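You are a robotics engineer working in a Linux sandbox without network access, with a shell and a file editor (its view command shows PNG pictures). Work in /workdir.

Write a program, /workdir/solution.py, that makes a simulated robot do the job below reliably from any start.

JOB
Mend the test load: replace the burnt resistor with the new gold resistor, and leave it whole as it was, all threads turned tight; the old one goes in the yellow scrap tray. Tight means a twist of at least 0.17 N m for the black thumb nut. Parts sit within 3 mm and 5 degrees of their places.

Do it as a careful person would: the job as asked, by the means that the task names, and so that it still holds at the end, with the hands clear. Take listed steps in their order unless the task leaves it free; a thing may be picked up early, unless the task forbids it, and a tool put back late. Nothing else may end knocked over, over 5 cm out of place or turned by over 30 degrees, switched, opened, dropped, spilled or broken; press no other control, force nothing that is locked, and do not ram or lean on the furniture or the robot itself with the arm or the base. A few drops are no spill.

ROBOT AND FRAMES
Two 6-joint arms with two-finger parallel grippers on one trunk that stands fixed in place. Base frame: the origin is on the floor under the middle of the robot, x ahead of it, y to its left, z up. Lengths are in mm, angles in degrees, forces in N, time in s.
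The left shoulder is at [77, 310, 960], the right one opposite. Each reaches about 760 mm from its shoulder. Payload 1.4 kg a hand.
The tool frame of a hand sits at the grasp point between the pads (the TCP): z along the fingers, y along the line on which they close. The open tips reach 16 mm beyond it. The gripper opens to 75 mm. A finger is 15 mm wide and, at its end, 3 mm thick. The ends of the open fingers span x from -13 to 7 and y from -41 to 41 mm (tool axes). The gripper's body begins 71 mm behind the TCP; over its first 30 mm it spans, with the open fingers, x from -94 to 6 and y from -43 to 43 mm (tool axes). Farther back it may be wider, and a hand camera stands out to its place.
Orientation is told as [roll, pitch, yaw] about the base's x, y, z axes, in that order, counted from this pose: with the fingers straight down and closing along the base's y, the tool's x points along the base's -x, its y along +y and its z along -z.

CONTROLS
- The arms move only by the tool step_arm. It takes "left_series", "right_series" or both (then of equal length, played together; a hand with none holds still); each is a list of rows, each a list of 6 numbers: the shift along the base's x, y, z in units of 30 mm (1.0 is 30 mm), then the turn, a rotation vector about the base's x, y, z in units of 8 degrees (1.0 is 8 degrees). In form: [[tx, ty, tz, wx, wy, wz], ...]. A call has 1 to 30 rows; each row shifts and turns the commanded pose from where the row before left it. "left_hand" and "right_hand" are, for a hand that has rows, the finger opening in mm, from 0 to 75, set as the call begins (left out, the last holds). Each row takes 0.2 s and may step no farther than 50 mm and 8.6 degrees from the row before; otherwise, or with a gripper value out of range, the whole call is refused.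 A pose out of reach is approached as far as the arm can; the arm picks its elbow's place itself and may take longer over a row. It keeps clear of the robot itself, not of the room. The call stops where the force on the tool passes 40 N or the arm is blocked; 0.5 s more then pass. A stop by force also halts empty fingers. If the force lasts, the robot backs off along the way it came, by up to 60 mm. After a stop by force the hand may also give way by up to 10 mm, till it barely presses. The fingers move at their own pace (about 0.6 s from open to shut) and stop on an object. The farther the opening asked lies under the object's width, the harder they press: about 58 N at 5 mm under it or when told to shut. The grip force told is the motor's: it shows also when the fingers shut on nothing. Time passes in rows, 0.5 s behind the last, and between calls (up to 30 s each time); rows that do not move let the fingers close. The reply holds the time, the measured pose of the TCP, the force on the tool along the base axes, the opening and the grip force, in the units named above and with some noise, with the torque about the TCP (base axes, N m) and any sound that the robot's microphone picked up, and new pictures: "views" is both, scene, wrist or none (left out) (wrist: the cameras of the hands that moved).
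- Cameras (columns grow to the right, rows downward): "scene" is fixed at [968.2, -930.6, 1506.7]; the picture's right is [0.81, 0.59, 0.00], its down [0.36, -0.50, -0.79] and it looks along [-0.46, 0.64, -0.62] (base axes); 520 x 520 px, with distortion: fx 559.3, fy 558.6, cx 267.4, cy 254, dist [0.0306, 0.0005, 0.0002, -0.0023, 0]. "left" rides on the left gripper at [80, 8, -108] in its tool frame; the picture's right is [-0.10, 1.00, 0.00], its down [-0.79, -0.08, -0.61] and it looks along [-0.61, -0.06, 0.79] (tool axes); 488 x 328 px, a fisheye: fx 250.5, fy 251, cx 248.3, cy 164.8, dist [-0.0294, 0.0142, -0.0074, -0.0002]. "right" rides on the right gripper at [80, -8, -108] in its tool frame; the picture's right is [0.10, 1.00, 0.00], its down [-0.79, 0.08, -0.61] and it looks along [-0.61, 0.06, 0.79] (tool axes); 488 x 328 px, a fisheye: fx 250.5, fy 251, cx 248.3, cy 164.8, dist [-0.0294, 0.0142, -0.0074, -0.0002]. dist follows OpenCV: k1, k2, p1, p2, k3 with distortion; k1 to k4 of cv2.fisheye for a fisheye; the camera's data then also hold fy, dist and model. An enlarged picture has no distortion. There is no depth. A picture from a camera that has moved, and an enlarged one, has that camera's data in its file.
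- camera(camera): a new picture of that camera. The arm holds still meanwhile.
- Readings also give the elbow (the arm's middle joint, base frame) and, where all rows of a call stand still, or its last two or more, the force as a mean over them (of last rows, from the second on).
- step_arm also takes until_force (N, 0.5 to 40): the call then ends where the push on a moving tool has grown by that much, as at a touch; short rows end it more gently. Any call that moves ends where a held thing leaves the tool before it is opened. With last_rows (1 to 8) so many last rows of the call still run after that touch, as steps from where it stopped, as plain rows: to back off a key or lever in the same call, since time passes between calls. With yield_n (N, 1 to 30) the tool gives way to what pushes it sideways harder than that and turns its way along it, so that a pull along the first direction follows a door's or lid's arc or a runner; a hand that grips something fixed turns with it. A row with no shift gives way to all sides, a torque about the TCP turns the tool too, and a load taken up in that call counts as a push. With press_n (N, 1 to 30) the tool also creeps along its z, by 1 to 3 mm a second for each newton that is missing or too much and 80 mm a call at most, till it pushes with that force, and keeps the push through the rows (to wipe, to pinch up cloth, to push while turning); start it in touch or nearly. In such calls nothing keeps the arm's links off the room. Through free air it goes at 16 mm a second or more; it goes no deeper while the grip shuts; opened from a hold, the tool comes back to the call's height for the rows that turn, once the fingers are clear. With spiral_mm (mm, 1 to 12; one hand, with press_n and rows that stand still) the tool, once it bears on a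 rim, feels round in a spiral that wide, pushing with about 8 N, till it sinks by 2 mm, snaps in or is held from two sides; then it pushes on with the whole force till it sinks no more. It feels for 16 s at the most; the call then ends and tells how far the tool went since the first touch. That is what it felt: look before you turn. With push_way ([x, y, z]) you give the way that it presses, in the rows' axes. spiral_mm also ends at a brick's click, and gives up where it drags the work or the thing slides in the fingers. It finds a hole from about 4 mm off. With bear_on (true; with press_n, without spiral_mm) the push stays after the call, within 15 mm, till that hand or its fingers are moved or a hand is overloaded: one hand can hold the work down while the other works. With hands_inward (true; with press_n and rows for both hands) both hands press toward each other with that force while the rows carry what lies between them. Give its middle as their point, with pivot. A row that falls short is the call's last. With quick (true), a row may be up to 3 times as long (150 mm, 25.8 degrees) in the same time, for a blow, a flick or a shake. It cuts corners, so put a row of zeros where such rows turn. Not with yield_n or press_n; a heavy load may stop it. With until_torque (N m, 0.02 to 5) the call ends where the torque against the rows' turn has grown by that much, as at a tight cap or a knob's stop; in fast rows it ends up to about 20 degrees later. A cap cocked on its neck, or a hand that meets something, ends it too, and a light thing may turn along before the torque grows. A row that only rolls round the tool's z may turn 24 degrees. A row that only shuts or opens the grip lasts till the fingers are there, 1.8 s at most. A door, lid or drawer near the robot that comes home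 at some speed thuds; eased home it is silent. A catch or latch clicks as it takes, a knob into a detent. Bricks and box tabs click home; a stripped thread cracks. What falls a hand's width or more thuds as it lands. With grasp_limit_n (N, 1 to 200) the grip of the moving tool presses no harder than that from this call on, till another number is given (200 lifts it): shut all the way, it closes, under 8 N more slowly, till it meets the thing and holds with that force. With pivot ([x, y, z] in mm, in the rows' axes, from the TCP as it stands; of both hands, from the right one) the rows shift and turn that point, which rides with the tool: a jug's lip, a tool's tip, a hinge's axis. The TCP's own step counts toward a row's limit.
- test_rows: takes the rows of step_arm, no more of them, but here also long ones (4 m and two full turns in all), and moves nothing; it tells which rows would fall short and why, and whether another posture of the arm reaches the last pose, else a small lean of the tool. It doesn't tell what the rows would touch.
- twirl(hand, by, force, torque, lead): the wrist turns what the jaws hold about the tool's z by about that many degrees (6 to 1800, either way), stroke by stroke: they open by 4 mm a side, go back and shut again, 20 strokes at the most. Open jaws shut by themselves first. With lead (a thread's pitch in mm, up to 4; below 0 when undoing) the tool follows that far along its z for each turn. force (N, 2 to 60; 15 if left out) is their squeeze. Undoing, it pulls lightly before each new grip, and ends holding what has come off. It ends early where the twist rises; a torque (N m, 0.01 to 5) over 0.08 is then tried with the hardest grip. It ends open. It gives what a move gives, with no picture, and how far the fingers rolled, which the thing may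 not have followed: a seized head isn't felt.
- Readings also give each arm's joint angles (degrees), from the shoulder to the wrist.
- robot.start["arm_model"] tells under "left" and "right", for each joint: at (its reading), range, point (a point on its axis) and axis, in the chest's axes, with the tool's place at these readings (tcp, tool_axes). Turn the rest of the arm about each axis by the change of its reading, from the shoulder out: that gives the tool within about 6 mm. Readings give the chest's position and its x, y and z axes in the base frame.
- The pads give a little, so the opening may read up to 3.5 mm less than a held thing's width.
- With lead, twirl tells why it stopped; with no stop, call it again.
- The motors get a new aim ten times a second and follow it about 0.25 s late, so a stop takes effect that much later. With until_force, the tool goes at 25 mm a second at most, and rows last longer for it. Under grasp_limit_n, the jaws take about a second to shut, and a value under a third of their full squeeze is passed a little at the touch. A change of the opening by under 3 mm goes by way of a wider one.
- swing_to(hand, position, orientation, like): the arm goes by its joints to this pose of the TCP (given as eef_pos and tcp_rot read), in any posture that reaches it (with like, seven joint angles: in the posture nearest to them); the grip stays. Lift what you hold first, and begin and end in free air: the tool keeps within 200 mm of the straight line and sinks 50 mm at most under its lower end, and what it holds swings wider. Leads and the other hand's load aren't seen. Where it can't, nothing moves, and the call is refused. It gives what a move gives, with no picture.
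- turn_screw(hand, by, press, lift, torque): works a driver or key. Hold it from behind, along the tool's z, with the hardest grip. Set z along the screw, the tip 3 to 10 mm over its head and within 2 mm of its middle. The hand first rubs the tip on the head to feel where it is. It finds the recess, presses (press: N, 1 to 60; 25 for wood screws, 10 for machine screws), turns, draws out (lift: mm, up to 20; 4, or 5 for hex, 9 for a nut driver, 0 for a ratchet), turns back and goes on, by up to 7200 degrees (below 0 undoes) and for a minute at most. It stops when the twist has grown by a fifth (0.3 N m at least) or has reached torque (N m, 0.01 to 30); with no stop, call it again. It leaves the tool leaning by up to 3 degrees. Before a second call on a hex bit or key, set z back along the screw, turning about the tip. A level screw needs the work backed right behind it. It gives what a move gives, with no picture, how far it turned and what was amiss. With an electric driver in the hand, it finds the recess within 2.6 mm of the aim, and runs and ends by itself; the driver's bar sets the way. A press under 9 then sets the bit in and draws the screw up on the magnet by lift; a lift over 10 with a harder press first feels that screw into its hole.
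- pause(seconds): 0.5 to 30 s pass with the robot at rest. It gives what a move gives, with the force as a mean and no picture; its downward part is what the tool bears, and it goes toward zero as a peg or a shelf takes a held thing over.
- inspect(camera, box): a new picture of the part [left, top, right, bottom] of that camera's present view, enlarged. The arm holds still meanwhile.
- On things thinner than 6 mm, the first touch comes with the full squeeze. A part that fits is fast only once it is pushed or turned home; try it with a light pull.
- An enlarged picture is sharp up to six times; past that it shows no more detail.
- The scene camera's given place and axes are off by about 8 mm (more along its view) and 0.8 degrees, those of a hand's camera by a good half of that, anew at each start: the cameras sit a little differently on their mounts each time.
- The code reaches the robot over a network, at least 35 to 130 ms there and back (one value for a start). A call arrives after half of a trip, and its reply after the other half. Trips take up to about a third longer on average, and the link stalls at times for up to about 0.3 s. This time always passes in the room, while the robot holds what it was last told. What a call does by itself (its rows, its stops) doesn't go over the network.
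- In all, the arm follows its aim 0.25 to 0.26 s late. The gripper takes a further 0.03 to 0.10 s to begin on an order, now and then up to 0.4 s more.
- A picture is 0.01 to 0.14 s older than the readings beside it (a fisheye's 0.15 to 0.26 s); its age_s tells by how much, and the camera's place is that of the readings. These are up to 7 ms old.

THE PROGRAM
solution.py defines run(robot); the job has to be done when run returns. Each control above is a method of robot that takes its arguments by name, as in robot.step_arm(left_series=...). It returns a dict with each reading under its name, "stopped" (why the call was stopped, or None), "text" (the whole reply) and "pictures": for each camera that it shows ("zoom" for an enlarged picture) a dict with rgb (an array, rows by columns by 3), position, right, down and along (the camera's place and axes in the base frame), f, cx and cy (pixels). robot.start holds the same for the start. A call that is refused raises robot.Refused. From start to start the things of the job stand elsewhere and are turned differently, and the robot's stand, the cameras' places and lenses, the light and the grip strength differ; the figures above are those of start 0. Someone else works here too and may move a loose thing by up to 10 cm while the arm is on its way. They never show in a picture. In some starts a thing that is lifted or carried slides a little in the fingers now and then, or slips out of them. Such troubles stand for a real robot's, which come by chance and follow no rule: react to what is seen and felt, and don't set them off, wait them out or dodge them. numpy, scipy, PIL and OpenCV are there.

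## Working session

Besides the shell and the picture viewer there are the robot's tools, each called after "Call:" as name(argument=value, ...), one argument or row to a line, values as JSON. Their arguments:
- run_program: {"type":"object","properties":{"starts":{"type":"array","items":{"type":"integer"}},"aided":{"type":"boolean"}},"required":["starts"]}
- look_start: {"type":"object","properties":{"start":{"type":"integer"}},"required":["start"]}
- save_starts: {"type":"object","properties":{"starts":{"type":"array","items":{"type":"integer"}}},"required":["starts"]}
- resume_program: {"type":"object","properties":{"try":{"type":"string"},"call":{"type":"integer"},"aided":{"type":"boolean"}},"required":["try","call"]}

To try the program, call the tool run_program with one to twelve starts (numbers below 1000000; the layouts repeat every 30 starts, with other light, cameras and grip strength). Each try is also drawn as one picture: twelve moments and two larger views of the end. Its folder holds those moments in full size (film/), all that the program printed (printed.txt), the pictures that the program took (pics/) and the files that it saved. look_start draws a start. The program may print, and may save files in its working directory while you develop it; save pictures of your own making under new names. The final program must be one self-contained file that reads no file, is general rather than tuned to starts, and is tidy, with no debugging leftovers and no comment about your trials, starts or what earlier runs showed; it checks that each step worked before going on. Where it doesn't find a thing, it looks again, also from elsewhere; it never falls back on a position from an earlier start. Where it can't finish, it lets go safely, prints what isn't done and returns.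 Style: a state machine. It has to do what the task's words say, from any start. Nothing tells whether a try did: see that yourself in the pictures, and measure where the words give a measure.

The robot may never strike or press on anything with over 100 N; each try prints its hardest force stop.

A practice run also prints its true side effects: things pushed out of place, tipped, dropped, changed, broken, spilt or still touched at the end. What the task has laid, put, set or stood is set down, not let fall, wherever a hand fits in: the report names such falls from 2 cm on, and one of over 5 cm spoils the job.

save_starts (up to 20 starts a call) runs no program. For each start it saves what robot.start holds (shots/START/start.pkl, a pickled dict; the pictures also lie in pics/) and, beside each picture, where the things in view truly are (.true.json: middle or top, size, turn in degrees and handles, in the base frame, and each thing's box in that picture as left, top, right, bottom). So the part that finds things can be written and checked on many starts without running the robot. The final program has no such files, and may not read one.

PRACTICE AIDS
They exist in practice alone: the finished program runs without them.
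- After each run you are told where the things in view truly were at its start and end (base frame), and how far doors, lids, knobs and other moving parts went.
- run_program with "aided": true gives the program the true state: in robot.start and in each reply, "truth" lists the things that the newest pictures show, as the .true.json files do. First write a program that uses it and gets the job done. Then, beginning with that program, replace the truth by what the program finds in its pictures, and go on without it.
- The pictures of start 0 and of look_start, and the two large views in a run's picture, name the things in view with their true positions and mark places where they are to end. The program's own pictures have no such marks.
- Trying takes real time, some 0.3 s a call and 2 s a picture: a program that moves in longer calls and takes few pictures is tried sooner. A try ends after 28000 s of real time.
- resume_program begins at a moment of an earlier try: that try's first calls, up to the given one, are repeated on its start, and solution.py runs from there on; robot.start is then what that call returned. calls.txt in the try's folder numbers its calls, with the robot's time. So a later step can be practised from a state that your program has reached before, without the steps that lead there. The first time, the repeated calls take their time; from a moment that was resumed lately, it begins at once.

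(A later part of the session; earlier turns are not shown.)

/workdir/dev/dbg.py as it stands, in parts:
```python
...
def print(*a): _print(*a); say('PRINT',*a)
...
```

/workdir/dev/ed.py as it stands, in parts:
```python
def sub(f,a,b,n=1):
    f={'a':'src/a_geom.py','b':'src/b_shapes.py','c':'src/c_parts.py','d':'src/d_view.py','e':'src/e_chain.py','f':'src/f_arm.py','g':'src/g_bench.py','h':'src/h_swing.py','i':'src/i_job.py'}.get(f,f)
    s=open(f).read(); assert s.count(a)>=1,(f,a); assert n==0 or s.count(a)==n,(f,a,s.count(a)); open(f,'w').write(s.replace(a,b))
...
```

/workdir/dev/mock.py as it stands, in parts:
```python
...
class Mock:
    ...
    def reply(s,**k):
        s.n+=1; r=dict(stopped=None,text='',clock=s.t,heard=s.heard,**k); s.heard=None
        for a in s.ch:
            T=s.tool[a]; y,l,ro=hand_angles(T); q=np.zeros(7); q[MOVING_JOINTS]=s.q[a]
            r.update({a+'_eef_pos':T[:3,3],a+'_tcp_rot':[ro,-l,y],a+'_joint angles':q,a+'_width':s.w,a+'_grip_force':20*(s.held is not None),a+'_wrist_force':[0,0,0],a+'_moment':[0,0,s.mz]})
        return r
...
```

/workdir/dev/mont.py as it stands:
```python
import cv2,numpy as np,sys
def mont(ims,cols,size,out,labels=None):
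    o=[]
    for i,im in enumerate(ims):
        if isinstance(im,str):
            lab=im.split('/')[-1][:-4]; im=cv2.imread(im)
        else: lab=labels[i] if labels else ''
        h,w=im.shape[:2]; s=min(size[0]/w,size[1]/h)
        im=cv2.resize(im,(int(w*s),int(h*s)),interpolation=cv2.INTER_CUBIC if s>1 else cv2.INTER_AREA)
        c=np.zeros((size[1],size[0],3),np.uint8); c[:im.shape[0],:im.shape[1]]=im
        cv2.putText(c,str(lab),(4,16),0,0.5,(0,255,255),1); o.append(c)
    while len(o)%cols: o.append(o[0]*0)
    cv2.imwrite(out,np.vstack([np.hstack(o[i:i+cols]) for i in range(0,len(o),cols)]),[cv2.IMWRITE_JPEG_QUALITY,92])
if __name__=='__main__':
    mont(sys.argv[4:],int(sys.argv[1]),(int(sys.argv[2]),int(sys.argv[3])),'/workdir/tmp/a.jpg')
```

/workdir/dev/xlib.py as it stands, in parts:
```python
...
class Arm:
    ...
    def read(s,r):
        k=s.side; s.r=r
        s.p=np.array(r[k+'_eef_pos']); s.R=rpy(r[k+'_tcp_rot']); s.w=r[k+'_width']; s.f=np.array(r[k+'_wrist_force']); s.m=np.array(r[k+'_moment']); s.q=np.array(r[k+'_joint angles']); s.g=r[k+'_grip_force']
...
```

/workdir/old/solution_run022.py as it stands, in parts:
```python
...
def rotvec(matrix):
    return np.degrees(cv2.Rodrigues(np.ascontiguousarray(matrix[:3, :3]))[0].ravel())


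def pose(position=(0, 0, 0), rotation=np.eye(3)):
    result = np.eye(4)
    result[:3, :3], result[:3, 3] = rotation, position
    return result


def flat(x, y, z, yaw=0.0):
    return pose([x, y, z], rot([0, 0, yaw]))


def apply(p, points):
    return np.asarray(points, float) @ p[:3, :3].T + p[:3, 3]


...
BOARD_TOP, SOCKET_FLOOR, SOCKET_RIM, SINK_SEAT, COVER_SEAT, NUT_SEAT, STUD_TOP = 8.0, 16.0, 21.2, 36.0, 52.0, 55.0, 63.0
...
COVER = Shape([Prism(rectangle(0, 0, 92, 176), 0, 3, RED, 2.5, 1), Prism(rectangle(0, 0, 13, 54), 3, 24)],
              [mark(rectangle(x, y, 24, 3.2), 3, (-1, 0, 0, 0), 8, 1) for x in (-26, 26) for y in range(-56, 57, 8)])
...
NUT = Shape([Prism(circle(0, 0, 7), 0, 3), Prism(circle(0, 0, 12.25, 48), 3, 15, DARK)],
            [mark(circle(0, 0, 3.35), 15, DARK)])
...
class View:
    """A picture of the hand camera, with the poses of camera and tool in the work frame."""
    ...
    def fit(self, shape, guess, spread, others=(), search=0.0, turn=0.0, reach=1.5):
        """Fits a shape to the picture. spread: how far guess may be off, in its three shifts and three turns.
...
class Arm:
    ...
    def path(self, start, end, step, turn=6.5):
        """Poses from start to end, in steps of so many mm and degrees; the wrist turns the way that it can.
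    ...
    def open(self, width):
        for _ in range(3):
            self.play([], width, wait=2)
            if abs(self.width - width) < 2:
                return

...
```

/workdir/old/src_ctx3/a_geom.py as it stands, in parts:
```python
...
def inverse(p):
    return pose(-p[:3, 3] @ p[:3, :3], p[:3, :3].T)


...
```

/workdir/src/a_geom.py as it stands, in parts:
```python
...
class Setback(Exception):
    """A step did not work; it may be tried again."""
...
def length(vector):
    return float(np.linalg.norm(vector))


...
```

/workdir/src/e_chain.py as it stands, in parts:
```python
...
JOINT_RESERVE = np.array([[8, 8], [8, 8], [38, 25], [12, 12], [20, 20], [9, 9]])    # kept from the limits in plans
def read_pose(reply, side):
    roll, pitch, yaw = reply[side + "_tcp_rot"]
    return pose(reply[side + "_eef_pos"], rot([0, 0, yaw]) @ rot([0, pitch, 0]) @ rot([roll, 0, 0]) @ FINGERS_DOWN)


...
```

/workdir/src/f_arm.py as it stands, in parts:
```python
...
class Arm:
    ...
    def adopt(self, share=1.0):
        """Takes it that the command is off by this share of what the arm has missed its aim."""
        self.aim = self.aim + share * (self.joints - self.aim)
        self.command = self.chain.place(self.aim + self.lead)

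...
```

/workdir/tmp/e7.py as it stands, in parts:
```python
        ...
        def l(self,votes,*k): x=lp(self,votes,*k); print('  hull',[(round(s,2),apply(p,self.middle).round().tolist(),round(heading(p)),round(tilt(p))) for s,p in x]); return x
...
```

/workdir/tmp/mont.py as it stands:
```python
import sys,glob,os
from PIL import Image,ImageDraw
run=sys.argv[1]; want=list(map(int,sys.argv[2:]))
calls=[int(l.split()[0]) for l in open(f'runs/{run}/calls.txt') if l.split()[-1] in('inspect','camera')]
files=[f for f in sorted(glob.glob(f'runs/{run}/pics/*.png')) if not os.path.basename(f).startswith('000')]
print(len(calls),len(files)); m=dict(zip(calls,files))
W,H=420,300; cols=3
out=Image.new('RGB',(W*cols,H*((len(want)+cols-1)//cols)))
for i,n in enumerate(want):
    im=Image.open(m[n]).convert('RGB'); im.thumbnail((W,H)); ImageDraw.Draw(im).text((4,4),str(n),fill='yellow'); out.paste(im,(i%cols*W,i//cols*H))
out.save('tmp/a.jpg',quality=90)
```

View /workdir/tmp/a.jpg

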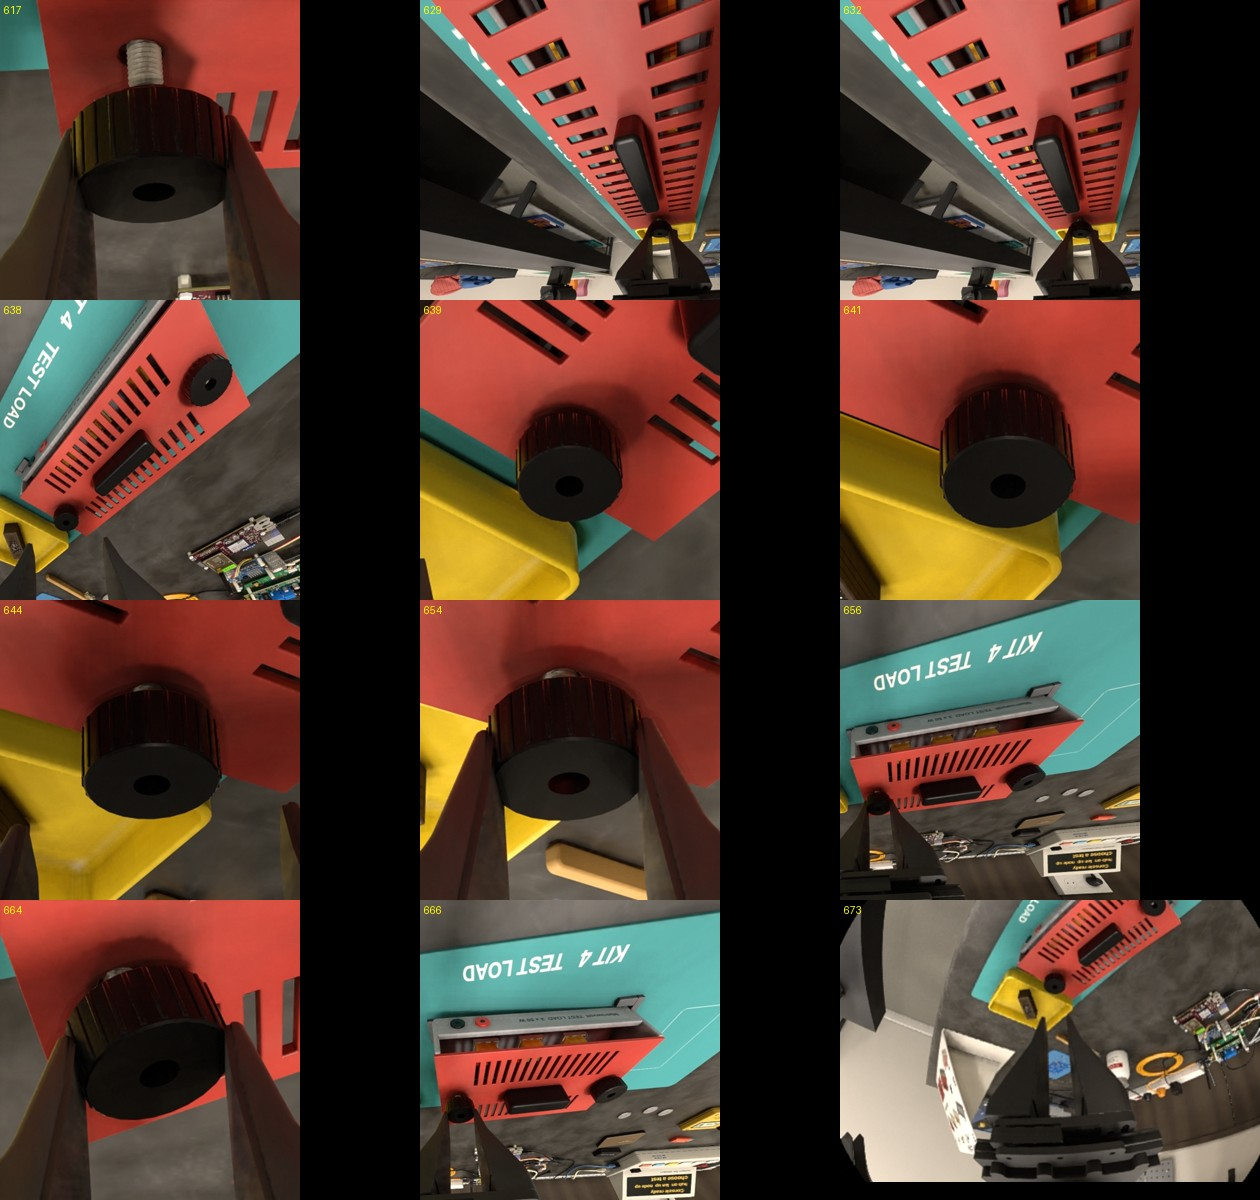

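```bash
cd /workdir; sed -n 258,415p src/g_bench.py
```

```text
        """The pose on which a shape's fits to some pictures agree, and each of those pictures with its own fit.

        One picture tells little of depth and slant. prior: how far guess may be off, in its three shifts and three turns.
        """
        centred, (depth, slant) = guess @ pose(part.middle), (8, 7) if shape in (NUT, BURNT, BLOCK) else (3, 3)
        fits = [view.fit(shape, guess, [search, search, 8, 12, 12, 12], self.others(part), search,
                         0 if shape is NUT else search, 2.5) for view in views]
        changes = np.array([difference(centred, fit.pose @ pose(part.middle)) for fit in fits])
        rays = [unit(centred[:3, 3] - view.eye) for view in views]
        trust = np.array([inverse(np.kron(np.diag([3, slant ** 2]), np.eye(3))
                                  + np.kron(np.diag([depth ** 2, 4 - slant ** 2]), np.outer(ray, ray))) for ray in rays])
        weights = supports = np.array([fit.support for fit in fits])
        for _ in range(6):
            step = np.linalg.solve(np.einsum("n,nij->ij", weights, trust) + np.diag(1 / np.square(prior)),
                                   np.einsum("n,nij,nj->i", weights, trust, changes))
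            weights = supports / (1 + (np.einsum("ni,nij,nj->n", changes - step, trust, changes - step) / 25) ** 2)
        fit = Fit(moved(centred, step) @ pose(-part.middle), np.sort(weights)[-2:].mean(), sum(fit.count for fit in fits), None)
        return fit, [(view, each.pose) for view, each, weight in zip(views, fits, weights) if weight > .6 * part.support]

    def right_way_round(self, part, place, earlier):
        """Of the poses with one outline, the one that the part's looks speak for; else the nearest to an earlier one."""

        def merit(choice):
            turn = inverse(place) @ choice
            shown = [(view, own @ turn) for view, own in part.looks]
            if part is self.spare:
                return np.mean([self.likeness(*look) for look in shown if faces(*look)] or [.4])
            if part.shape is NUT:
                return sum(side * np.tanh(2 - 10 * relief_on(view, own)) for view, top in shown
                           for side, own in ((1, top), (-1, part.turned(top, 180))) if faces(view, own))
            return 0.0

        part.looks = [(view, min(part.alike(own), key=lambda each: length(difference(each, place)))) for view, own in part.looks]
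        return max(part.alike(place),
                   key=lambda choice: merit(choice) + choice[2, 2] / 10 - length(difference(earlier, choice)[3:]) / 5000)

    def likeness(self, view, place):
        """How much the top of this pose looks like a label, and like the known one."""
        prints = [print_on(view, place @ pose([x, y, 0])) for x, y in product((0, -1.5, 1.5), (0, -1, 1))]
        contrast = np.median(np.abs(prints[0]))
        return contrast + (contrast > .075) * (1 + max((unit(each) * self.label).sum() for each in prints) / 2)

    def see(self, part, search=5.0):
        """Measures a part's pose near the one that it is thought to have, unless it is out of sight. Returns the view."""
        guess = self.where(part)
        level = part.hold is None and length(part.tipping(guess)) < .1
        in_seat = part.seat is not None and length((guess - part.seat)[:3, 3]) < part.entry + 2
        for reach, slant in ((search, .7 if level else 3), (search + 10, 12)):
            view = self.arm.look_at(apply(guess, part.shape.corners), reach + 6)
            if len(view.visible_edges(part.outline, guess, self.others(part))) < 25:
                return view
            if part.small and part.hold is None and not in_seat:
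                fit, looks = self.agreed(part, part.outline, [view], guess, reach, [reach + 4, reach + 4, 1, 2, 2, 20])
            else:
                fit, looks = view.fit(part.shape, guess, [reach, reach, 2 + slant / 2, slant, slant, max(reach, slant)],
                                      self.others(part), reach, 0 if part.shape is NUT else reach), []
            if self.convinces(part, fit):
                self.take(part, view, fit.pose, looks)
                return view
        raise Setback(f"the {part.name} does not show where it should be")

    def convinces(self, part, fit):
        """Whether a fit is good, and not one of another thing that looks alike."""
        middle = apply(fit.pose, part.middle)
        return fit.support > part.support and fit.count > 20 and all(
            shape.gaps(apply(inverse(place), [middle]))[0] > 0
            for shape, place in self.look_alikes(part) if shape is not TRAY_OUTLINE)

    def take(self, part, view, place, looks):
        """Notes a part's fitted pose. One that lies nearly level is taken to lie level."""
        if looks:
            part.looks = [(seen, own) for seen, own in part.looks[-8:]
                          if np.hypot(*(apply(own, part.middle) - apply(place, part.middle))[:2]) < 8] + looks
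            place = self.right_way_round(part, place, place if part.place is None else part.place)
            if part.outline is not part.shape:
                place = self.agreed(part, part.shape, [seen for seen, _ in looks], place, 3, [6, 6, 4, 6, 6, 10])[0].pose
        if part.hold is not None:
            part.hold, part.looks = inverse(view.tool) @ place, []
        elif length(part.tipping(place)) < (9 if part.small else 2):
            place = part.levelled(place)
        part.place, part.lost = place, False

    def look_down_on(self, point, height=160.0, square=False):
        """Brings the camera over a point: facing away from the arm's foot, or square to the work frame."""
        point = np.r_[point[0], max(point[1], RIGHT_BOUND), height]
        yaw = 0.0 if square else self.arm.bearing(point)
        spot = point - 55 * rot([0, 0, yaw])[:, 0]
        empty = all(part.hold is None for part in self.parts)
        self.travel(self.arm.over(spot, yaw - self.arm.bearing(spot)), 0 if empty and square else None)

    def colours(self, view, grid):
        """Red, green and blue at a grid of points, balanced."""
        return np.moveaxis(view.colours(grid)[..., :3] * self.balance, -1, 0)

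    def ground(self, view, level):
        """The bench as seen from straight above: its colours at a level, and where that level shows."""
        grid = map_at(level)
        return self.colours(view, grid), view.sees(grid.reshape(-1, 3)).reshape(grid.shape[:2])

    def overview(self):
        """The camera's whole picture. The grey of the table in it sets the balance of the colours."""
        view = self.arm.look()
        colours, seen = self.ground(view, 0.0)
        table = seen & (OFF_BOARD > 10) & (np.abs(MAP[..., 0]) < 135)
        if table.sum() > 500:
            self.balance = self.balance * TABLE_GREY / np.maximum(np.median(colours[:, table], 1), 1)
        return view

    def look_alikes(self, part):
        """The shapes and poses of known things whose colour a part may be taken for."""
        things = [(other.shape, self.where(other)) for other in self.parts
                  if other is not part and not other.lost and other.colour is part.colour
                  and not (other is self.sink and self.cover.seated)]
        if part.colour is is_gold:
            things += [(RESISTOR, place) for place in self.sound]
        return things + [(COVER_HANDLE, self.cover.place)] * (part.colour is is_dark)

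    def shows(self, part, view, grid):
        """Where on a grid of points a picture has the part's colour, and where nothing else accounts for that."""
        coloured = part.colour(*self.colours(view, grid))
        unexplained = coloured.copy()
        unexplained[coloured] = view.sees(view.on_plane(view.project(grid[coloured]), 0.0), self.look_alikes(part))
        return coloured, unexplained

    def clues(self, part, view):
        """The spots where a picture shows enough of the part's colour."""
        mask = (self.shows(part, view, map_at(CLUE_LEVEL))[1] & (np.abs(MAP[..., 0]) < 150)).astype(np.uint8)
        if part.shape is not NUT:
            mask = cv2.morphologyEx(mask, cv2.MORPH_CLOSE, None)
        return [MAP[tuple(patch.T)].mean(0) for patch in patches(cv2.morphologyEx(mask, cv2.MORPH_OPEN, None))
                if len(patch) * MAP_STEP ** 2 > .2 * part.size.prod()]

    def votes(self, part, views, grid):
        """For each point of a grid, from -1 to 1, how far the pictures speak for the part being there."""
        points, others = grid.reshape(-1, 3), self.others(part)
        votes = np.zeros(len(points))
        for view in views:
            coloured, unexplained = self.shows(part, view, grid)
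            votes += (unexplained + (coloured - 1.0)).ravel() * view.sees(points, others) / len(views)
        return np.where(self.gaps(points, part) < -1, -1, votes).reshape(grid.shape[:3])

    def examine(self, part, spot):
        """Looks at a spot from three sides, and notes the part's pose if it is there. Returns a view then."""
        arm, centre, reach, views = self.arm, np.r_[spot, CLUE_LEVEL], part.size[1] / 2 + 35, []
        for turn, lean in VIEWPOINTS:
            self.travel(arm.facing(np.maximum(centre, [-np.inf, RIGHT_BOUND, 0]), turn, lean), 75)
            if is_in_case(centre, 50):
                with suppress(Setback):
                    self.sight_case(8)
            views.append(arm.look_at(centre[None], reach))
        return views[-1] if self.make_out(part, views, spot, reach) else None

    def make_out(self, part, views, spot, reach):
        """Seeks a part's pose in some pictures: roughly by its colour, and then by its edges."""
        corner, step = np.r_[spot - reach, -6], 3 if part.small else 4
        grid = np.stack(np.meshgrid(*map(np.arange, corner, np.r_[spot + reach, 100], [step] * 3), indexing="ij"), -1)
        guesses = [place for score, place in part.likely_poses(self.votes(part, views, grid), corner, step) if score > .45]
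        if not guesses:
```

```bash
cd /workdir; cat src/d_view.py | sed -n 1,60p; sed -n 80,146p src/e_chain.py; cat runs/022_start129/pics/692_zoom.json | head -c 900
```

```text
# ------------------------------------------------------------------ pictures

Fit = namedtuple("Fit", "pose support count information")


def camera_pose(picture):
    left, _, right = np.linalg.svd(np.array([picture["right"], picture["down"], picture["along"]], float).T)
    return pose(picture["position"], left @ right)


def sample(image, pixels, method=cv2.INTER_CUBIC):
    """The colours at an array of pixel positions."""
    grid = np.asarray(pixels, np.float32).reshape(len(pixels), -1, 2)
    return cv2.remap(image, grid, None, method, borderMode=cv2.BORDER_REPLICATE).reshape(*np.shape(pixels)[:-1], 4)


class View:
    """A picture of the hand camera, with the poses of camera and tool in the work frame."""

    def __init__(self, picture, width):
        self.image = np.dstack([picture["rgb"], np.min(picture["rgb"], 2)]).astype(np.float32)
        self.focal = np.array([picture["f"], picture.get("fy", picture["f"])], float)
        self.centre = np.array([picture["cx"], picture["cy"]], float)
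        self.fisheye = np.asarray(picture["dist"], float) if picture.get("model") == "fisheye" else None
        self.reading, self.hand = camera_pose(picture), Shape([GRIPPER_BODY, *finger_solids(width)])
        self.joints = self.camera = self.tool = None

    @property
    def eye(self):
        return self.camera[:3, 3]

    def bent(self, angle):
        return np.polyval(np.r_[self.fisheye[::-1], 1], angle * angle)

    def project(self, points):
        local = (np.atleast_2d(points) - self.eye) @ self.camera[:3, :3]
        if self.fisheye is None:
            return local[:, :2] / np.maximum(local[:, 2:], 1e-3) * self.focal + self.centre
        radius = np.hypot(local[:, 0], local[:, 1]) + 1e-9
        angle = np.minimum(np.arctan2(radius, local[:, 2]), 1.45)
        return local[:, :2] * (angle * self.bent(angle) / radius)[:, None] * self.focal + self.centre

    def on_plane(self, pixels, z):
        """Where the rays through these pixels meet the level z."""
        plane = (np.atleast_2d(pixels) - self.centre) / self.focal
        if self.fisheye is not None:
            angle = radius = np.hypot(*plane.T) + 1e-9
            for _ in range(6):
                angle = radius / self.bent(angle)
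            plane = plane * (np.tan(np.minimum(angle, 1.5)) / radius)[:, None]
        rays = np.c_[plane, np.ones(len(plane))] @ self.camera[:3, :3].T
        return self.eye + rays * ((z - self.eye[2]) / np.minimum(rays[:, 2], -1e-3))[:, None]

    def sees(self, points, others=()):
        """Tells for each point whether it is in the picture and hidden by neither the hand nor the others."""
        pixels = self.project(points)
        seen = (pixels > 3).all(1) & (pixels < np.array(self.image.shape[1::-1]) - 4).all(1)
        if self.fisheye is not None:
            seen &= np.hypot(*((pixels - self.centre) / self.focal).T) < 1.0
        toward = self.eye - points

class Calibration:
    """Tells where hand and camera truly are, from the joints' readings. It learns from pictures of the case.

    Its numbers are the offsets of the six joints, the shift and turn of the arm's base, the shift
    of the hand on the wrist and the turn of the camera on the hand. The anchor takes up the rest,
    so that the latest sighting is met exactly.
    """

    def __init__(self, start, side):
        self.chain = Chain(start, side)
        self.nominal_mount = inverse(self.chain.tool) @ camera_pose(start["pictures"][side])
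        self.origin, self.anchor, self.camera_shift = np.eye(4), np.eye(4), np.zeros(3)
        self.spread = np.repeat([3.0, 25.0, 2.5, 2.5, 0.5], [6, 3, 3, 3, 3])
        self.numbers = np.zeros(18)
        self.sightings = []

    def base(self, numbers):
        return self.origin @ pose(numbers[6:9]) @ about(self.chain.points[0], numbers[9:12])

    def mount(self, numbers):
        return about(GRIP_POINT, numbers[15:]) @ pose(self.camera_shift) @ self.nominal_mount

    def tool(self, joints):
        numbers = self.numbers
        return self.anchor @ self.base(numbers) @ self.chain.place(joints + numbers[:6]) @ pose(numbers[12:15])

    def joints_for(self, tool, near=None):
        numbers = self.numbers
        target = inverse(self.anchor @ self.base(numbers)) @ tool @ pose(-numbers[12:15])
        joints = self.chain.solve(target, None if near is None else near + numbers[:6])
        return None if joints is None else joints - numbers[:6]

    def place(self, view):
        view.tool = self.tool(view.joints)
        view.camera = view.tool @ self.mount(self.numbers)
        return view

    def learn(self, view, fit, place):
        """Takes in that the thing of this fit truly has the given pose."""
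        noise = np.diag(np.repeat([0.7, 0.2], 3) ** 2) + 4 * inverse(fit.information + 1e-4 * np.eye(6))
        seen = inverse(view.camera) @ fit.pose
        known = [np.abs(sighting[0] - view.joints).max() < 6 for sighting in self.sightings]
        if sum(known) < 2:
            self.sightings.append((view.joints, seen, place, inverse(np.linalg.cholesky(noise))))
            self.update()
        self.anchor = np.eye(4)
        self.anchor = place @ inverse(self.tool(view.joints) @ self.mount(self.numbers) @ seen)
        self.place(view)

    def errors(self, numbers):
        base, hand = self.base(numbers), pose(numbers[12:15]) @ self.mount(numbers)
        return np.concatenate([weight @ difference(place, base @ self.chain.place(joints + numbers[:6]) @ hand @ seen)
                               for joints, seen, place, weight in self.sightings])

    def update(self):
        """Fits the numbers to all sightings; those that disagree with the rest count less."""
        errors = self.errors(self.numbers)
        slopes = np.stack([self.errors(self.numbers + step) - errors for step in .05 * np.eye(18)], 1) / .05
        step, weights = np.zeros(18), np.ones(len(errors))
        for _ in range(5):
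            step = -np.linalg.solve(slopes.T @ (slopes * weights[:, None]) + np.diag(self.spread ** -2),
                                    slopes.T @ (weights * errors) + self.numbers / self.spread ** 2)
            weights = 1 / np.sqrt(1 + ((errors + slopes @ step) / 2) ** 2)
        self.numbers = self.numbers + step


{"position": [343.5, 45.3, 1044.4], "right": [0.7561, 0.6536, -0.0343], "down": [0.3647, -0.3773, 0.8512], "along": [0.5434, -0.6561, -0.5236], "f": 379.9, "cx": 105.9, "cy": 436.0, "age_s": 0.241}
```

```bash
cd /workdir; for r in 023_start129 023_start99; do grep -n "STATE run_down" runs/$r/log.txt | tail -1 | cut -d: -f1 | while read n; do sed -n "$((n-14)),$((n))p" runs/$r/log.txt | sed 's/  */ /g' | cut -c1-190; done; echo; done
```

```text
[660 1017.0] comes_free.feel at [ 0.6 -75.6 73. ] [-96. 29. -0.] err [ 0.7 0.4 -4.9 0.4 0.3 -0.3] F [-6.8 4.6 -9.9] M [-0.44 -0.23 0.02] w 22.5 33.8
[661 1017.0] fit COVER [ 1.04 0.39 53.83] [-0.54 0.02 -0.06] d [1.04 0.39 1.83] sup 0.83 304
[662 1018.6] takes_off.go at [ 0.3 -76.5 70.4] [-96. 29. -0.] err [-0. -0.2 0. 0. 0.1 -0.2] F [ 5.4 -4.4 5.2] M [0.36 0.06 0.04] w 22.5 33.2
[662 1018.6] STATE let_go | fit the right thumb nut tries 0.25
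[663 1019.5] let_go.relax at [ 0.5 -76.6 70.8] [-95. 29. -1.] err [ 0.2 -0.1 0.4 0.2 0.2 0. ] F [-7.9 4.8 -4. ] M [-0.3 -0.43 0.08] w 22.5 33.4
[664 1020.7] let_go.open at [ -0.5 -76.3 68.8] [-95. 29. -1.] err [-0.8 0.2 -1.6 0.2 0.1 -0. ] F [ 1.9 -1. -1.2] M [ 0.04 -0.01 0. ] w 44.5 0.2
[665 1022.1] let_go.go at [ -0.2 -76.6 101.3] [-95. 29. -1.] err [ 0.3 -0.3 2.5 -0. 0. -0. ] F [-8.3 6.1 -1.5] M [-0.04 -0.05 -0.05] w 44.5 0.0
[665 1022.1] STATE begin | fit the right thumb nut tries 0.25
[665 1022.1] STATE put_in | fit the right thumb nut tries 0.5
[666 1025.2] travel.go at [-38. -34.5 152.7] [-46. 16. 0.] err [-0.3 -1.3 1.9 -0. -0.1 -0.2] F [ 1.5 -0.6 1.8] M [-0.02 0.02 -0.04] w 44.5 0.0
[667 1025.2] fit COVER [-1.39 -1.99 52.47] [ 0.14 0.4 -0.31] d [-1.39 -1.99 0.47] sup 0.98 400
[668 1025.2] fit NUT [ -0.71 -71.16 60.74] [ -0.01 -0.85 172.43] d [-1.54 1.27 -0.08] sup 0.78 71
[668 1025.2] convinces right thumb nut True 0.78 71
[668 1025.2] SEE right thumb nut (array([ -0.7, -71.2, 69.7]), 172, 0) TRUE [([0.0, 72.0, 63.0], 38.0, 0), ([0.0, -72.0, 68.0], -74.0, 0)]
[668 1025.2] STATE run_down | fit the right thumb nut tries 0.5

[754 1147.2] comes_free.feel at [ -0.3 -74.7 72.8] [-97. 29. -1.] err [ 0.6 -0. -3.4 0.1 0.2 -0.2] F [-7.5 5.4 -8.4] M [-0.29 -0.2 0. ] w 23.6 32.8
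[755 1147.2] fit COVER [-0.07 -0.81 52.78] [-0.06 -0.05 -0.11] d [-0.07 -0.81 0.78] sup 0.88 311
[756 1148.8] takes_off.go at [ -0.9 -75.4 71.7] [-97. 29. -1.] err [-0.3 -0.4 0.2 -0. -0.1 -0.1] F [ 7.6 -4.3 4.1] M [0.28 0.2 0.06] w 23.5 33.3
[756 1148.8] STATE let_go | fit the right thumb nut tries 0.25
[757 1149.8] let_go.relax at [ -1.7 -76.1 71.4] [-97. 29. -1.] err [-0.8 -0.8 -0.2 0.1 0.1 -0.1] F [-9.4 6.6 -4.4] M [-0.18 -0.13 0. ] w 23.5 32.9
[758 1151.0] let_go.open at [ -0.4 -77.7 74.3] [-97. 29. -0.] err [ 0.5 -2.3 2.6 -0.1 -0.2 -0.1] F [-5.9 4.3 -1. ] M [-0.03 -0.02 0. ] w 44.5 0.1
[759 1152.6] let_go.go at [ -1.6 -79.5 105.2] [-97. 29. -1.] err [-1.2 -1.8 0.9 0. 0.1 -0.3] F [-7. 5.6 -0.1] M [-0.02 -0.03 0. ] w 44.5 0.1
[759 1152.6] STATE begin | fit the right thumb nut tries 0.25
[759 1152.6] STATE put_in | fit the right thumb nut tries 0.5
[760 1156.0] travel.go at [-40.3 -35.6 150.6] [-47. 16. 0.] err [-0.9 -0.3 0.5 0. -0. 0.2] F [-4.6 3.9 -1.9] M [-0.07 -0.04 0. ] w 44.5 0.0
[761 1156.0] fit COVER [-0.99 -3.51 54.55] [-0.11 0. -0.32] d [-0.99 -3.51 2.55] sup 0.97 392
[762 1156.0] fit NUT [ -2.03 -70.27 58.75] [ 0.28 -1.57 170.89] d [-0.33 4.99 -1.33] sup 0.74 67
[762 1156.0] convinces right thumb nut True 0.74 67
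[762 1156.0] SEE right thumb nut (array([ -2. , -70.4, 67.8]), 171, 0) TRUE [([0.0, 72.0, 63.0], 104.0, 0), ([0.0, -72.0, 68.0], -108.0, 0)]
[762 1156.0] STATE run_down | fit the right thumb nut tries 0.5
```

```bash
cd /workdir; cat > tmp/j.py <<'E'
import pickle,numpy as np,sys,glob,json,os
from PIL import Image
np.set_printoptions(precision=2,suppress=True,linewidth=200)
exec(open('old/solution_run022.py').read())
run='022_start129'
calls=[int(l.split()[0]) for l in open(f'runs/{run}/calls.txt') if l.split()[-1] in('inspect','camera')]
files=[f for f in sorted(glob.glob(f'runs/{run}/pics/*.png')) if not os.path.basename(f).startswith('000')]
m=dict(zip(calls,files))
def view(n):
    p=json.load(open(m[n][:-3]+'json')); p['rgb']=np.array(Image.open(m[n]).convert('RGB'))
    v=View(p,44); v.camera=pose([-460,0,-800])@v.reading; v.tool=pose([0,0,900]); return v
v=view(638); best_=None
for d in product((-15,0,15),(-15,0,15),(-15,0,15)):
    f=v.fit(COVER,pose(d)@flat(0,0,COVER_SEAT),[20,20,20,6,6,6],(),16,6)
    if best_ is None or f.support>best_.support: best_=f
f=v.fit(COVER,best_.pose,[6,6,6,2,2,2],(),4,1); print(f.support,f.count,f.pose[:3,3],rotvec(f.pose))
A=flat(0,0,COVER_SEAT)@inverse(f.pose)
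w=view(639); w.camera=A@w.camera
for z in (55,58,61):
    g=w.fit(NUT,flat(0,-72,z),[8,8,3.5,3,3,8],[(COVER,flat(0,0,COVER_SEAT))],8,0)
    mid=NUT.corners.mean(0); ray,t=apply(g.pose,mid)-w.eye,apply(flat(0,-72,NUT_SEAT),mid)
    print(g.support,g.count,g.pose[:3,3],'offset',w.eye+ray*((t-w.eye)[:2]@ray[:2])/(ray[:2]@ray[:2])-t,'eye',w.eye)
E
python3 tmp/j.py; grep -h "fit STUD\|fit tips" runs/023_start{129,99}/log.txt | tail -12 | cut -c1-150; grep -h "fit STUD" runs/019*/log.txt | cut -c1-120 | head -40; python3 tmp/mont.py 022_start129 593 604 609 638
```

```text
0.942306649999779 406 [ -6.12 -21.81  52.44] [-5.69  1.05  1.3 ]
0.6861475343388436 66 [  2.01 -73.89  61.53] offset [0.08 0.07 9.4 ] eye [-112.6    50.38  247.66]
0.7265631359014001 68 [  1.58 -73.42  62.13] offset [0.07 0.07 9.33] eye [-112.6    50.38  247.66]
0.7723368559104605 70 [  0.8  -72.67  63.16] offset [0.04 0.04 9.24] eye [-112.6    50.38  247.66]
[11 16.9]   fit tips [-2.02  1.79  8.03] [-0.07 -0.16 -0.13] d [ 8.15  2.76 -6.79] sup 0.47 28
[493 768.6]   fit STUD [-0.58 72.63 55.  ] [ 0. -0. -0.] d [-0.58  0.63 -0.  ] sup 0.74 31
[626 981.6]   fit STUD [ -1.59 -71.29  55.  ] [0. 0. 0.] d [-1.59  0.71 -0.  ] sup 0.94 36
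[11 17.0]   fit tips [ 5.16  2.04 -2.83] [0.14 0.25 0.1 ] d [-5.01  1.12 11.99] sup 0.94 51
[11 17.0]   fit tips [ 5.15  2.04 -2.83] [0.14 0.25 0.1 ] d [-1.62  1.42  7.06] sup 0.94 51
[11 17.0]   fit tips [ 5.15  2.04 -2.83] [0.14 0.26 0.1 ] d [1.77 1.73 2.11] sup 0.94 51
[11 17.0]   fit tips [ 5.15  2.04 -2.82] [0.14 0.25 0.1 ] d [ 5.15  2.04 -2.82] sup 0.94 51
[11 17.0]   fit tips [ 5.15  2.04 -2.83] [0.14 0.27 0.1 ] d [ 8.54  2.35 -7.77] sup 0.94 51
[11 17.0]   fit tips [1.72 3.34 3.79] [-0.01 -0.09  0.38] d [ 8.5   3.95 -6.1 ] sup 0.54 37
[11 17.0]   fit tips [-2.93  5.11 12.17] [ 0.15 -0.18  0.51] d [ 7.24  6.03 -2.66] sup 0.47 34
[587 886.6]   fit STUD [-0.74 71.06 55.  ] [ 0. -0.  0.] d [-0.74 -0.94 -0.  ] sup 0.93 36
[719 1107.6]   fit STUD [ -0.88 -72.64  55.  ] [0. 0. 0.] d [-0.88 -0.64 -0.  ] sup 0.81 34
[504 812.6]   fit STUD [-0.3  70.91 55.  ] [0. 0. 0.] d [-0.3  -1.09 -0.  ] sup 0.8 32
[621 1028.3]   fit STUD [ -1.05 -73.01  55.  ] [0. 0. 0.] d [-1.05 -1.01 -0.  ] sup 0.93 36
[471 730.0]   fit STUD [-0.43 72.23 55.  ] [0. 0. 0.] d [-0.43  0.23 -0.  ] sup 0.65 31
[603 944.2]   fit STUD [ -1.01 -71.64  55.  ] [0. 0. 0.] d [-1.01  0.36 -0.  ] sup 0.73 32
[713 1109.7]   fit STUD [-0.51 72.59 55.  ] [0. 0. 0.] d [-0.51  0.59 -0.  ] sup 0.74 33
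[847 1326.5]   fit STUD [ -1.3  -71.24  55.  ] [0. 0. 0.] d [-1.3   0.76 -0.  ] sup 0.93 36
[537 881.4]   fit STUD [ 0.44 72.48 55.  ] [0. 0. 0.] d [ 0.44  0.48 -0.  ] sup 0.68 32
[670 1099.1]   fit STUD [ -0.93 -72.24  55.  ] [-0. -0. -0.] d [-0.93 -0.24 -0.  ] sup 0.52 25
[554 899.5]   fit STUD [ 0.13 71.42 55.  ] [-0. -0.  0.] d [ 0.13 -0.58 -0.  ] sup 0.74 31
[718 1152.3]   fit STUD [ -0.01 -72.32  55.  ] [0. 0. 0.] d [-0.01 -0.32 -0.  ] sup 0.68 32
[557 923.0]   fit STUD [-0.37 71.63 55.  ] [0. 0. 0.] d [-0.37 -0.37 -0.  ] sup 0.93 36
[680 1138.9]   fit STUD [ -1.26 -72.14  55.  ] [-0. -0. -0.] d [-1.26 -0.14 -0.  ] sup 0.89 35
[551 854.5]   fit STUD [-0.22 71.39 55.  ] [0. 0. 0.] d [-0.22 -0.61 -0.  ] sup 0.77 32
[678 1070.3]   fit STUD [ -0.85 -72.4   55.  ] [-0. -0.  0.] d [-0.85 -0.4  -0.  ] sup 0.88 35
[616 939.1]   fit STUD [-0.7  72.35 55.  ] [ 0. -0.  0.] d [-0.7   0.35 -0.  ] sup 0.93 36
[741 1144.6]   fit STUD [ -1.41 -71.57  55.  ] [-0. -0. -0.] d [-1.41  0.43 -0.  ] sup 0.94 36
[545 866.9]   fit STUD [-0.79 72.34 55.  ] [0. 0. 0.] d [-0.79  0.34 -0.  ] sup 0.87 35
[673 1076.1]   fit STUD [ -1.12 -71.59  55.  ] [-0. -0. -0.] d [-1.12  0.41 -0.  ] sup 0.61 29
[684 1075.3]   fit STUD [-1.15 71.42 55.  ] [0. 0. 0.] d [-1.15 -0.58 -0.  ] sup 0.93 36
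[816 1295.0]   fit STUD [ -1.5  -72.22  55.  ] [-0. -0.  0.] d [-1.5  -0.22 -0.  ] sup 0.9 35
[490 798.8]   fit STUD [-0.33 72.35 55.  ] [ 0. -0. -0.] d [-0.33  0.35 -0.  ] sup 0.68 32
[616 1017.4]   fit STUD [ -0.47 -71.53  55.  ] [0. 0. 0.] d [-0.47  0.47 -0.  ] sup 0.66 30
[595 935.8]   fit STUD [-0.73 71.31 55.  ] [0. 0. 0.] d [-0.73 -0.69 -0.  ] sup 0.68 31
[1022 1616.3]   fit STUD [ -1.13 -72.16  55.  ] [-0. -0.  0.] d [-1.13 -0.16  0.  ] sup 0.89 35
185 185
```

View /workdir/tmp/a.jpg

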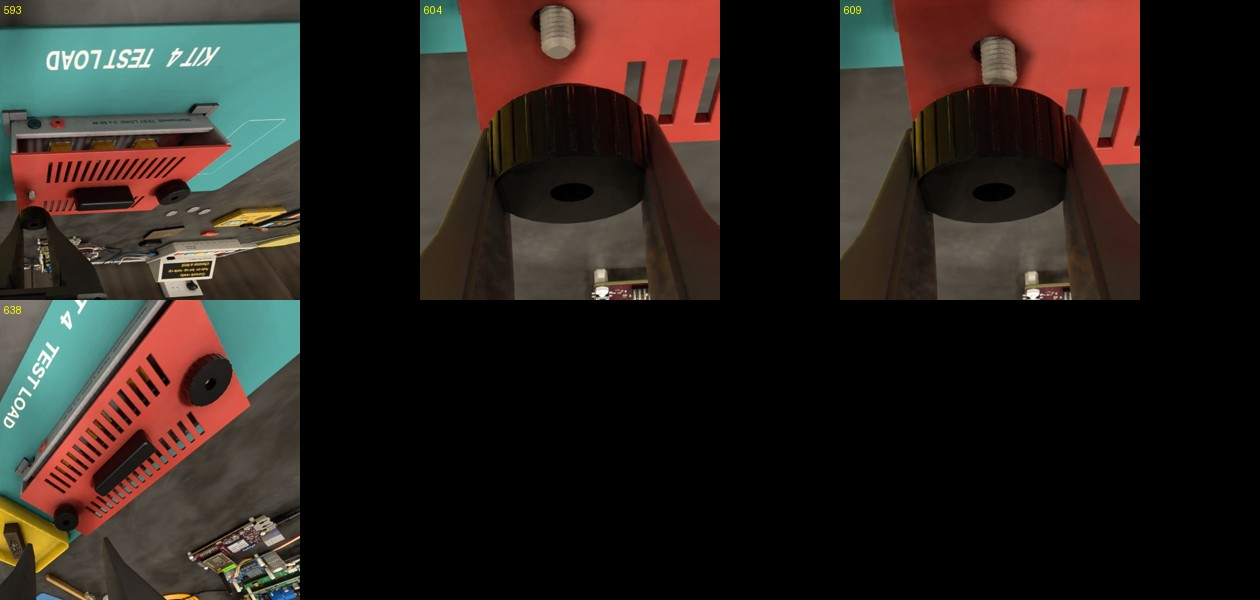

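```bash
cd /workdir; cp -r src old/src_run022; cat dev/ed.py; cat > tmp/e.py <<'E'
from ed import sub
sub('e_chain','''JOINT_RESERVE = np.array([[8, 8], [8, 8], [38, 25], [12, 12], [20, 20], [9, 9]])    # kept from the limits in plans
''','''JOINT_RESERVE = np.array([[8, 8], [8, 8], [38, 25], [12, 12], [20, 20], [9, 9]])    # kept from the limits in plans
CAMERA_ROOM, CAMERA_RESERVE = 66, 12    # the camera stays so many mm from the upper arm; in plans, so many degrees more
''')
sub('e_chain','''        self.tool = read_pose(start, side)

    def links''','''        self.tool, self.camera = read_pose(start, side), np.array(start["pictures"][side]["position"], float)

    def links''')
sub('e_chain','''    def margin(self, joints, reserve=JOINT_RESERVE):
        """By how many degrees the joints stay within their range, less a reserve."""
        if joints is None:
            return -90.0
        return (np.c_[joints - self.limits[:, 0], self.limits[:, 1] - joints] - reserve).min()
''','''    def camera_gap(self, joints):
        """How far the hand's camera is from the line between shoulder and elbow."""
        links, (shoulder, elbow) = self.links(joints), self.points[1:3]
        offset, bone = apply(inverse(links[2]) @ links[-1], self.camera) - shoulder, elbow - shoulder
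        return length(offset - np.clip(offset @ bone / (bone @ bone), 0, 1) * bone)

    def margin(self, joints, reserve=1):
        """By how many degrees the joints stay within their range and the arm clear of itself, less the reserves."""
        if joints is None:
            return -90.0
        spare = np.c_[joints - self.limits[:, 0], self.limits[:, 1] - joints] - reserve * JOINT_RESERVE
        return min(spare.min(), (self.camera_gap(joints) - CAMERA_ROOM) / 1.5 - reserve * CAMERA_RESERVE)
''')
sub('f_arm','''            if reply["stopped"]:
                self.lead = np.zeros(6)
                self.adopt()
                raise Setback("the arm was stopped: " + reply["stopped"])
''','''            if reply["stopped"] or "out of reach" in reply["text"]:
                self.lead = np.zeros(6)
                self.adopt()
                raise Setback(reply["stopped"] or "the arm does not reach so far")
''')
E
PYTHONPATH=dev python3 tmp/e.py; cat dev/mall.sh; ls dev
```

```text
def sub(f,a,b,n=1):
    f={'a':'src/a_geom.py','b':'src/b_shapes.py','c':'src/c_parts.py','d':'src/d_view.py','e':'src/e_chain.py','f':'src/f_arm.py','g':'src/g_bench.py','h':'src/h_swing.py','i':'src/i_job.py'}.get(f,f)
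    s=open(f).read(); assert s.count(a)>=1,(f,a); assert n==0 or s.count(a)==n,(f,a,s.count(a)); open(f,'w').write(s.replace(a,b))
def block(f,a,b,new):
    f={'a':'src/a_geom.py','b':'src/b_shapes.py','c':'src/c_parts.py','d':'src/d_view.py','e':'src/e_chain.py','f':'src/f_arm.py','g':'src/g_bench.py','h':'src/h_swing.py','i':'src/i_job.py'}.get(f,f)
    s=open(f).read(); assert s.count(a)==1,(a,s.count(a)); i=s.index(a); j=s.index(b,i) if b else len(s); open(f,'w').write(s[:i]+new+s[j:])
#!/bin/sh
cd /workdir; mkdir -p tmp/m; echo "$@" | tr ' ' '\n' | OMP_NUM_THREADS=1 xargs -P2 -I{} sh -c 'timeout 2400 python dev/mock.py {} > tmp/m/{}.txt 2>&1'; for n in "$@"; do tail -n 14 tmp/m/$n.txt | cut -c1-${W:-420}; done
an10.py
an11.py
an12.py
an13.py
an14.py
an15.py
an16.py
an17.py
an18.py
an19.py
an2.py
an20.py
an21.py
an22.py
an23.py
an24.py
an25.py
an26.py
an27.py
an30.py
an31.py
an32.py
an33.py
an34.py
an35.py
an36.py
an37.py
an38.py
an39.py
an40.py
an41.py
an42.py
an43.py
an44.py
an45.py
an46.py
an47.py
an48.py
an49.py
an6.py
an7.py
an8.py
an9.py
dbg.py
drops.py
e1.py
e2.py
e3.py
e4.py
e5.py
e6.py
ed.py
ev.sh
extra.py
extra_drops.py
lib.py
mall.sh
md.sh
mdrop.py
mk.sh
mock.py
mont.py
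o1.py
o2.py
o3.py
o4.py
o5.py
pf.py
plot.py
s1.py
sh.py
sl.sh
st.sh
tw.py
vlib.py
vs.py
xlib.pyTraceback (most recent call last):
  File "/workdir/tmp/e.py", line 2, in <module>
    sub('e_chain','''JOINT_RESERVE = np.array([[8, 8], [8, 8], [38, 25], [12, 12], [20, 20], [9, 9]])    # kept from the limits in plans
    ~~~^^^^^^^^^^^^^^^^^^^^^^^^^^^^^^^^^^^^^^^^^^^^^^^^^^^^^^^^^^^^^^^^^^^^^^^^^^^^^^^^^^^^^^^^^^^^^^^^^^^^^^^^^^^^^^^^^^^^^^^^^^^^^^^^^
    ''','''JOINT_RESERVE = np.array([[8, 8], [8, 8], [38, 25], [12, 12], [20, 20], [9, 9]])    # kept from the limits in plans
    ^^^^^^^^^^^^^^^^^^^^^^^^^^^^^^^^^^^^^^^^^^^^^^^^^^^^^^^^^^^^^^^^^^^^^^^^^^^^^^^^^^^^^^^^^^^^^^^^^^^^^^^^^^^^^^^^^^^^^^^^^^
    CAMERA_ROOM, CAMERA_RESERVE = 66, 12    # the camera stays so many mm from the upper arm; in plans, so many degrees more
    ^^^^^^^^^^^^^^^^^^^^^^^^^^^^^^^^^^^^^^^^^^^^^^^^^^^^^^^^^^^^^^^^^^^^^^^^^^^^^^^^^^^^^^^^^^^^^^^^^^^^^^^^^^^^^^^^^^^^^^^^
    ''')
    ^^^^
  File "/workdir/dev/ed.py", line 3, in sub
    s=open(f).read(); assert s.count(a)>=1,(f,a); assert n==0 or s.count(a)==n,(f,a,s.count(a)); open(f,'w').write(s.replace(a,b))
      ~~~~^^^
FileNotFoundError: [Errno 2] No such file or directory: 'e_chain'
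```

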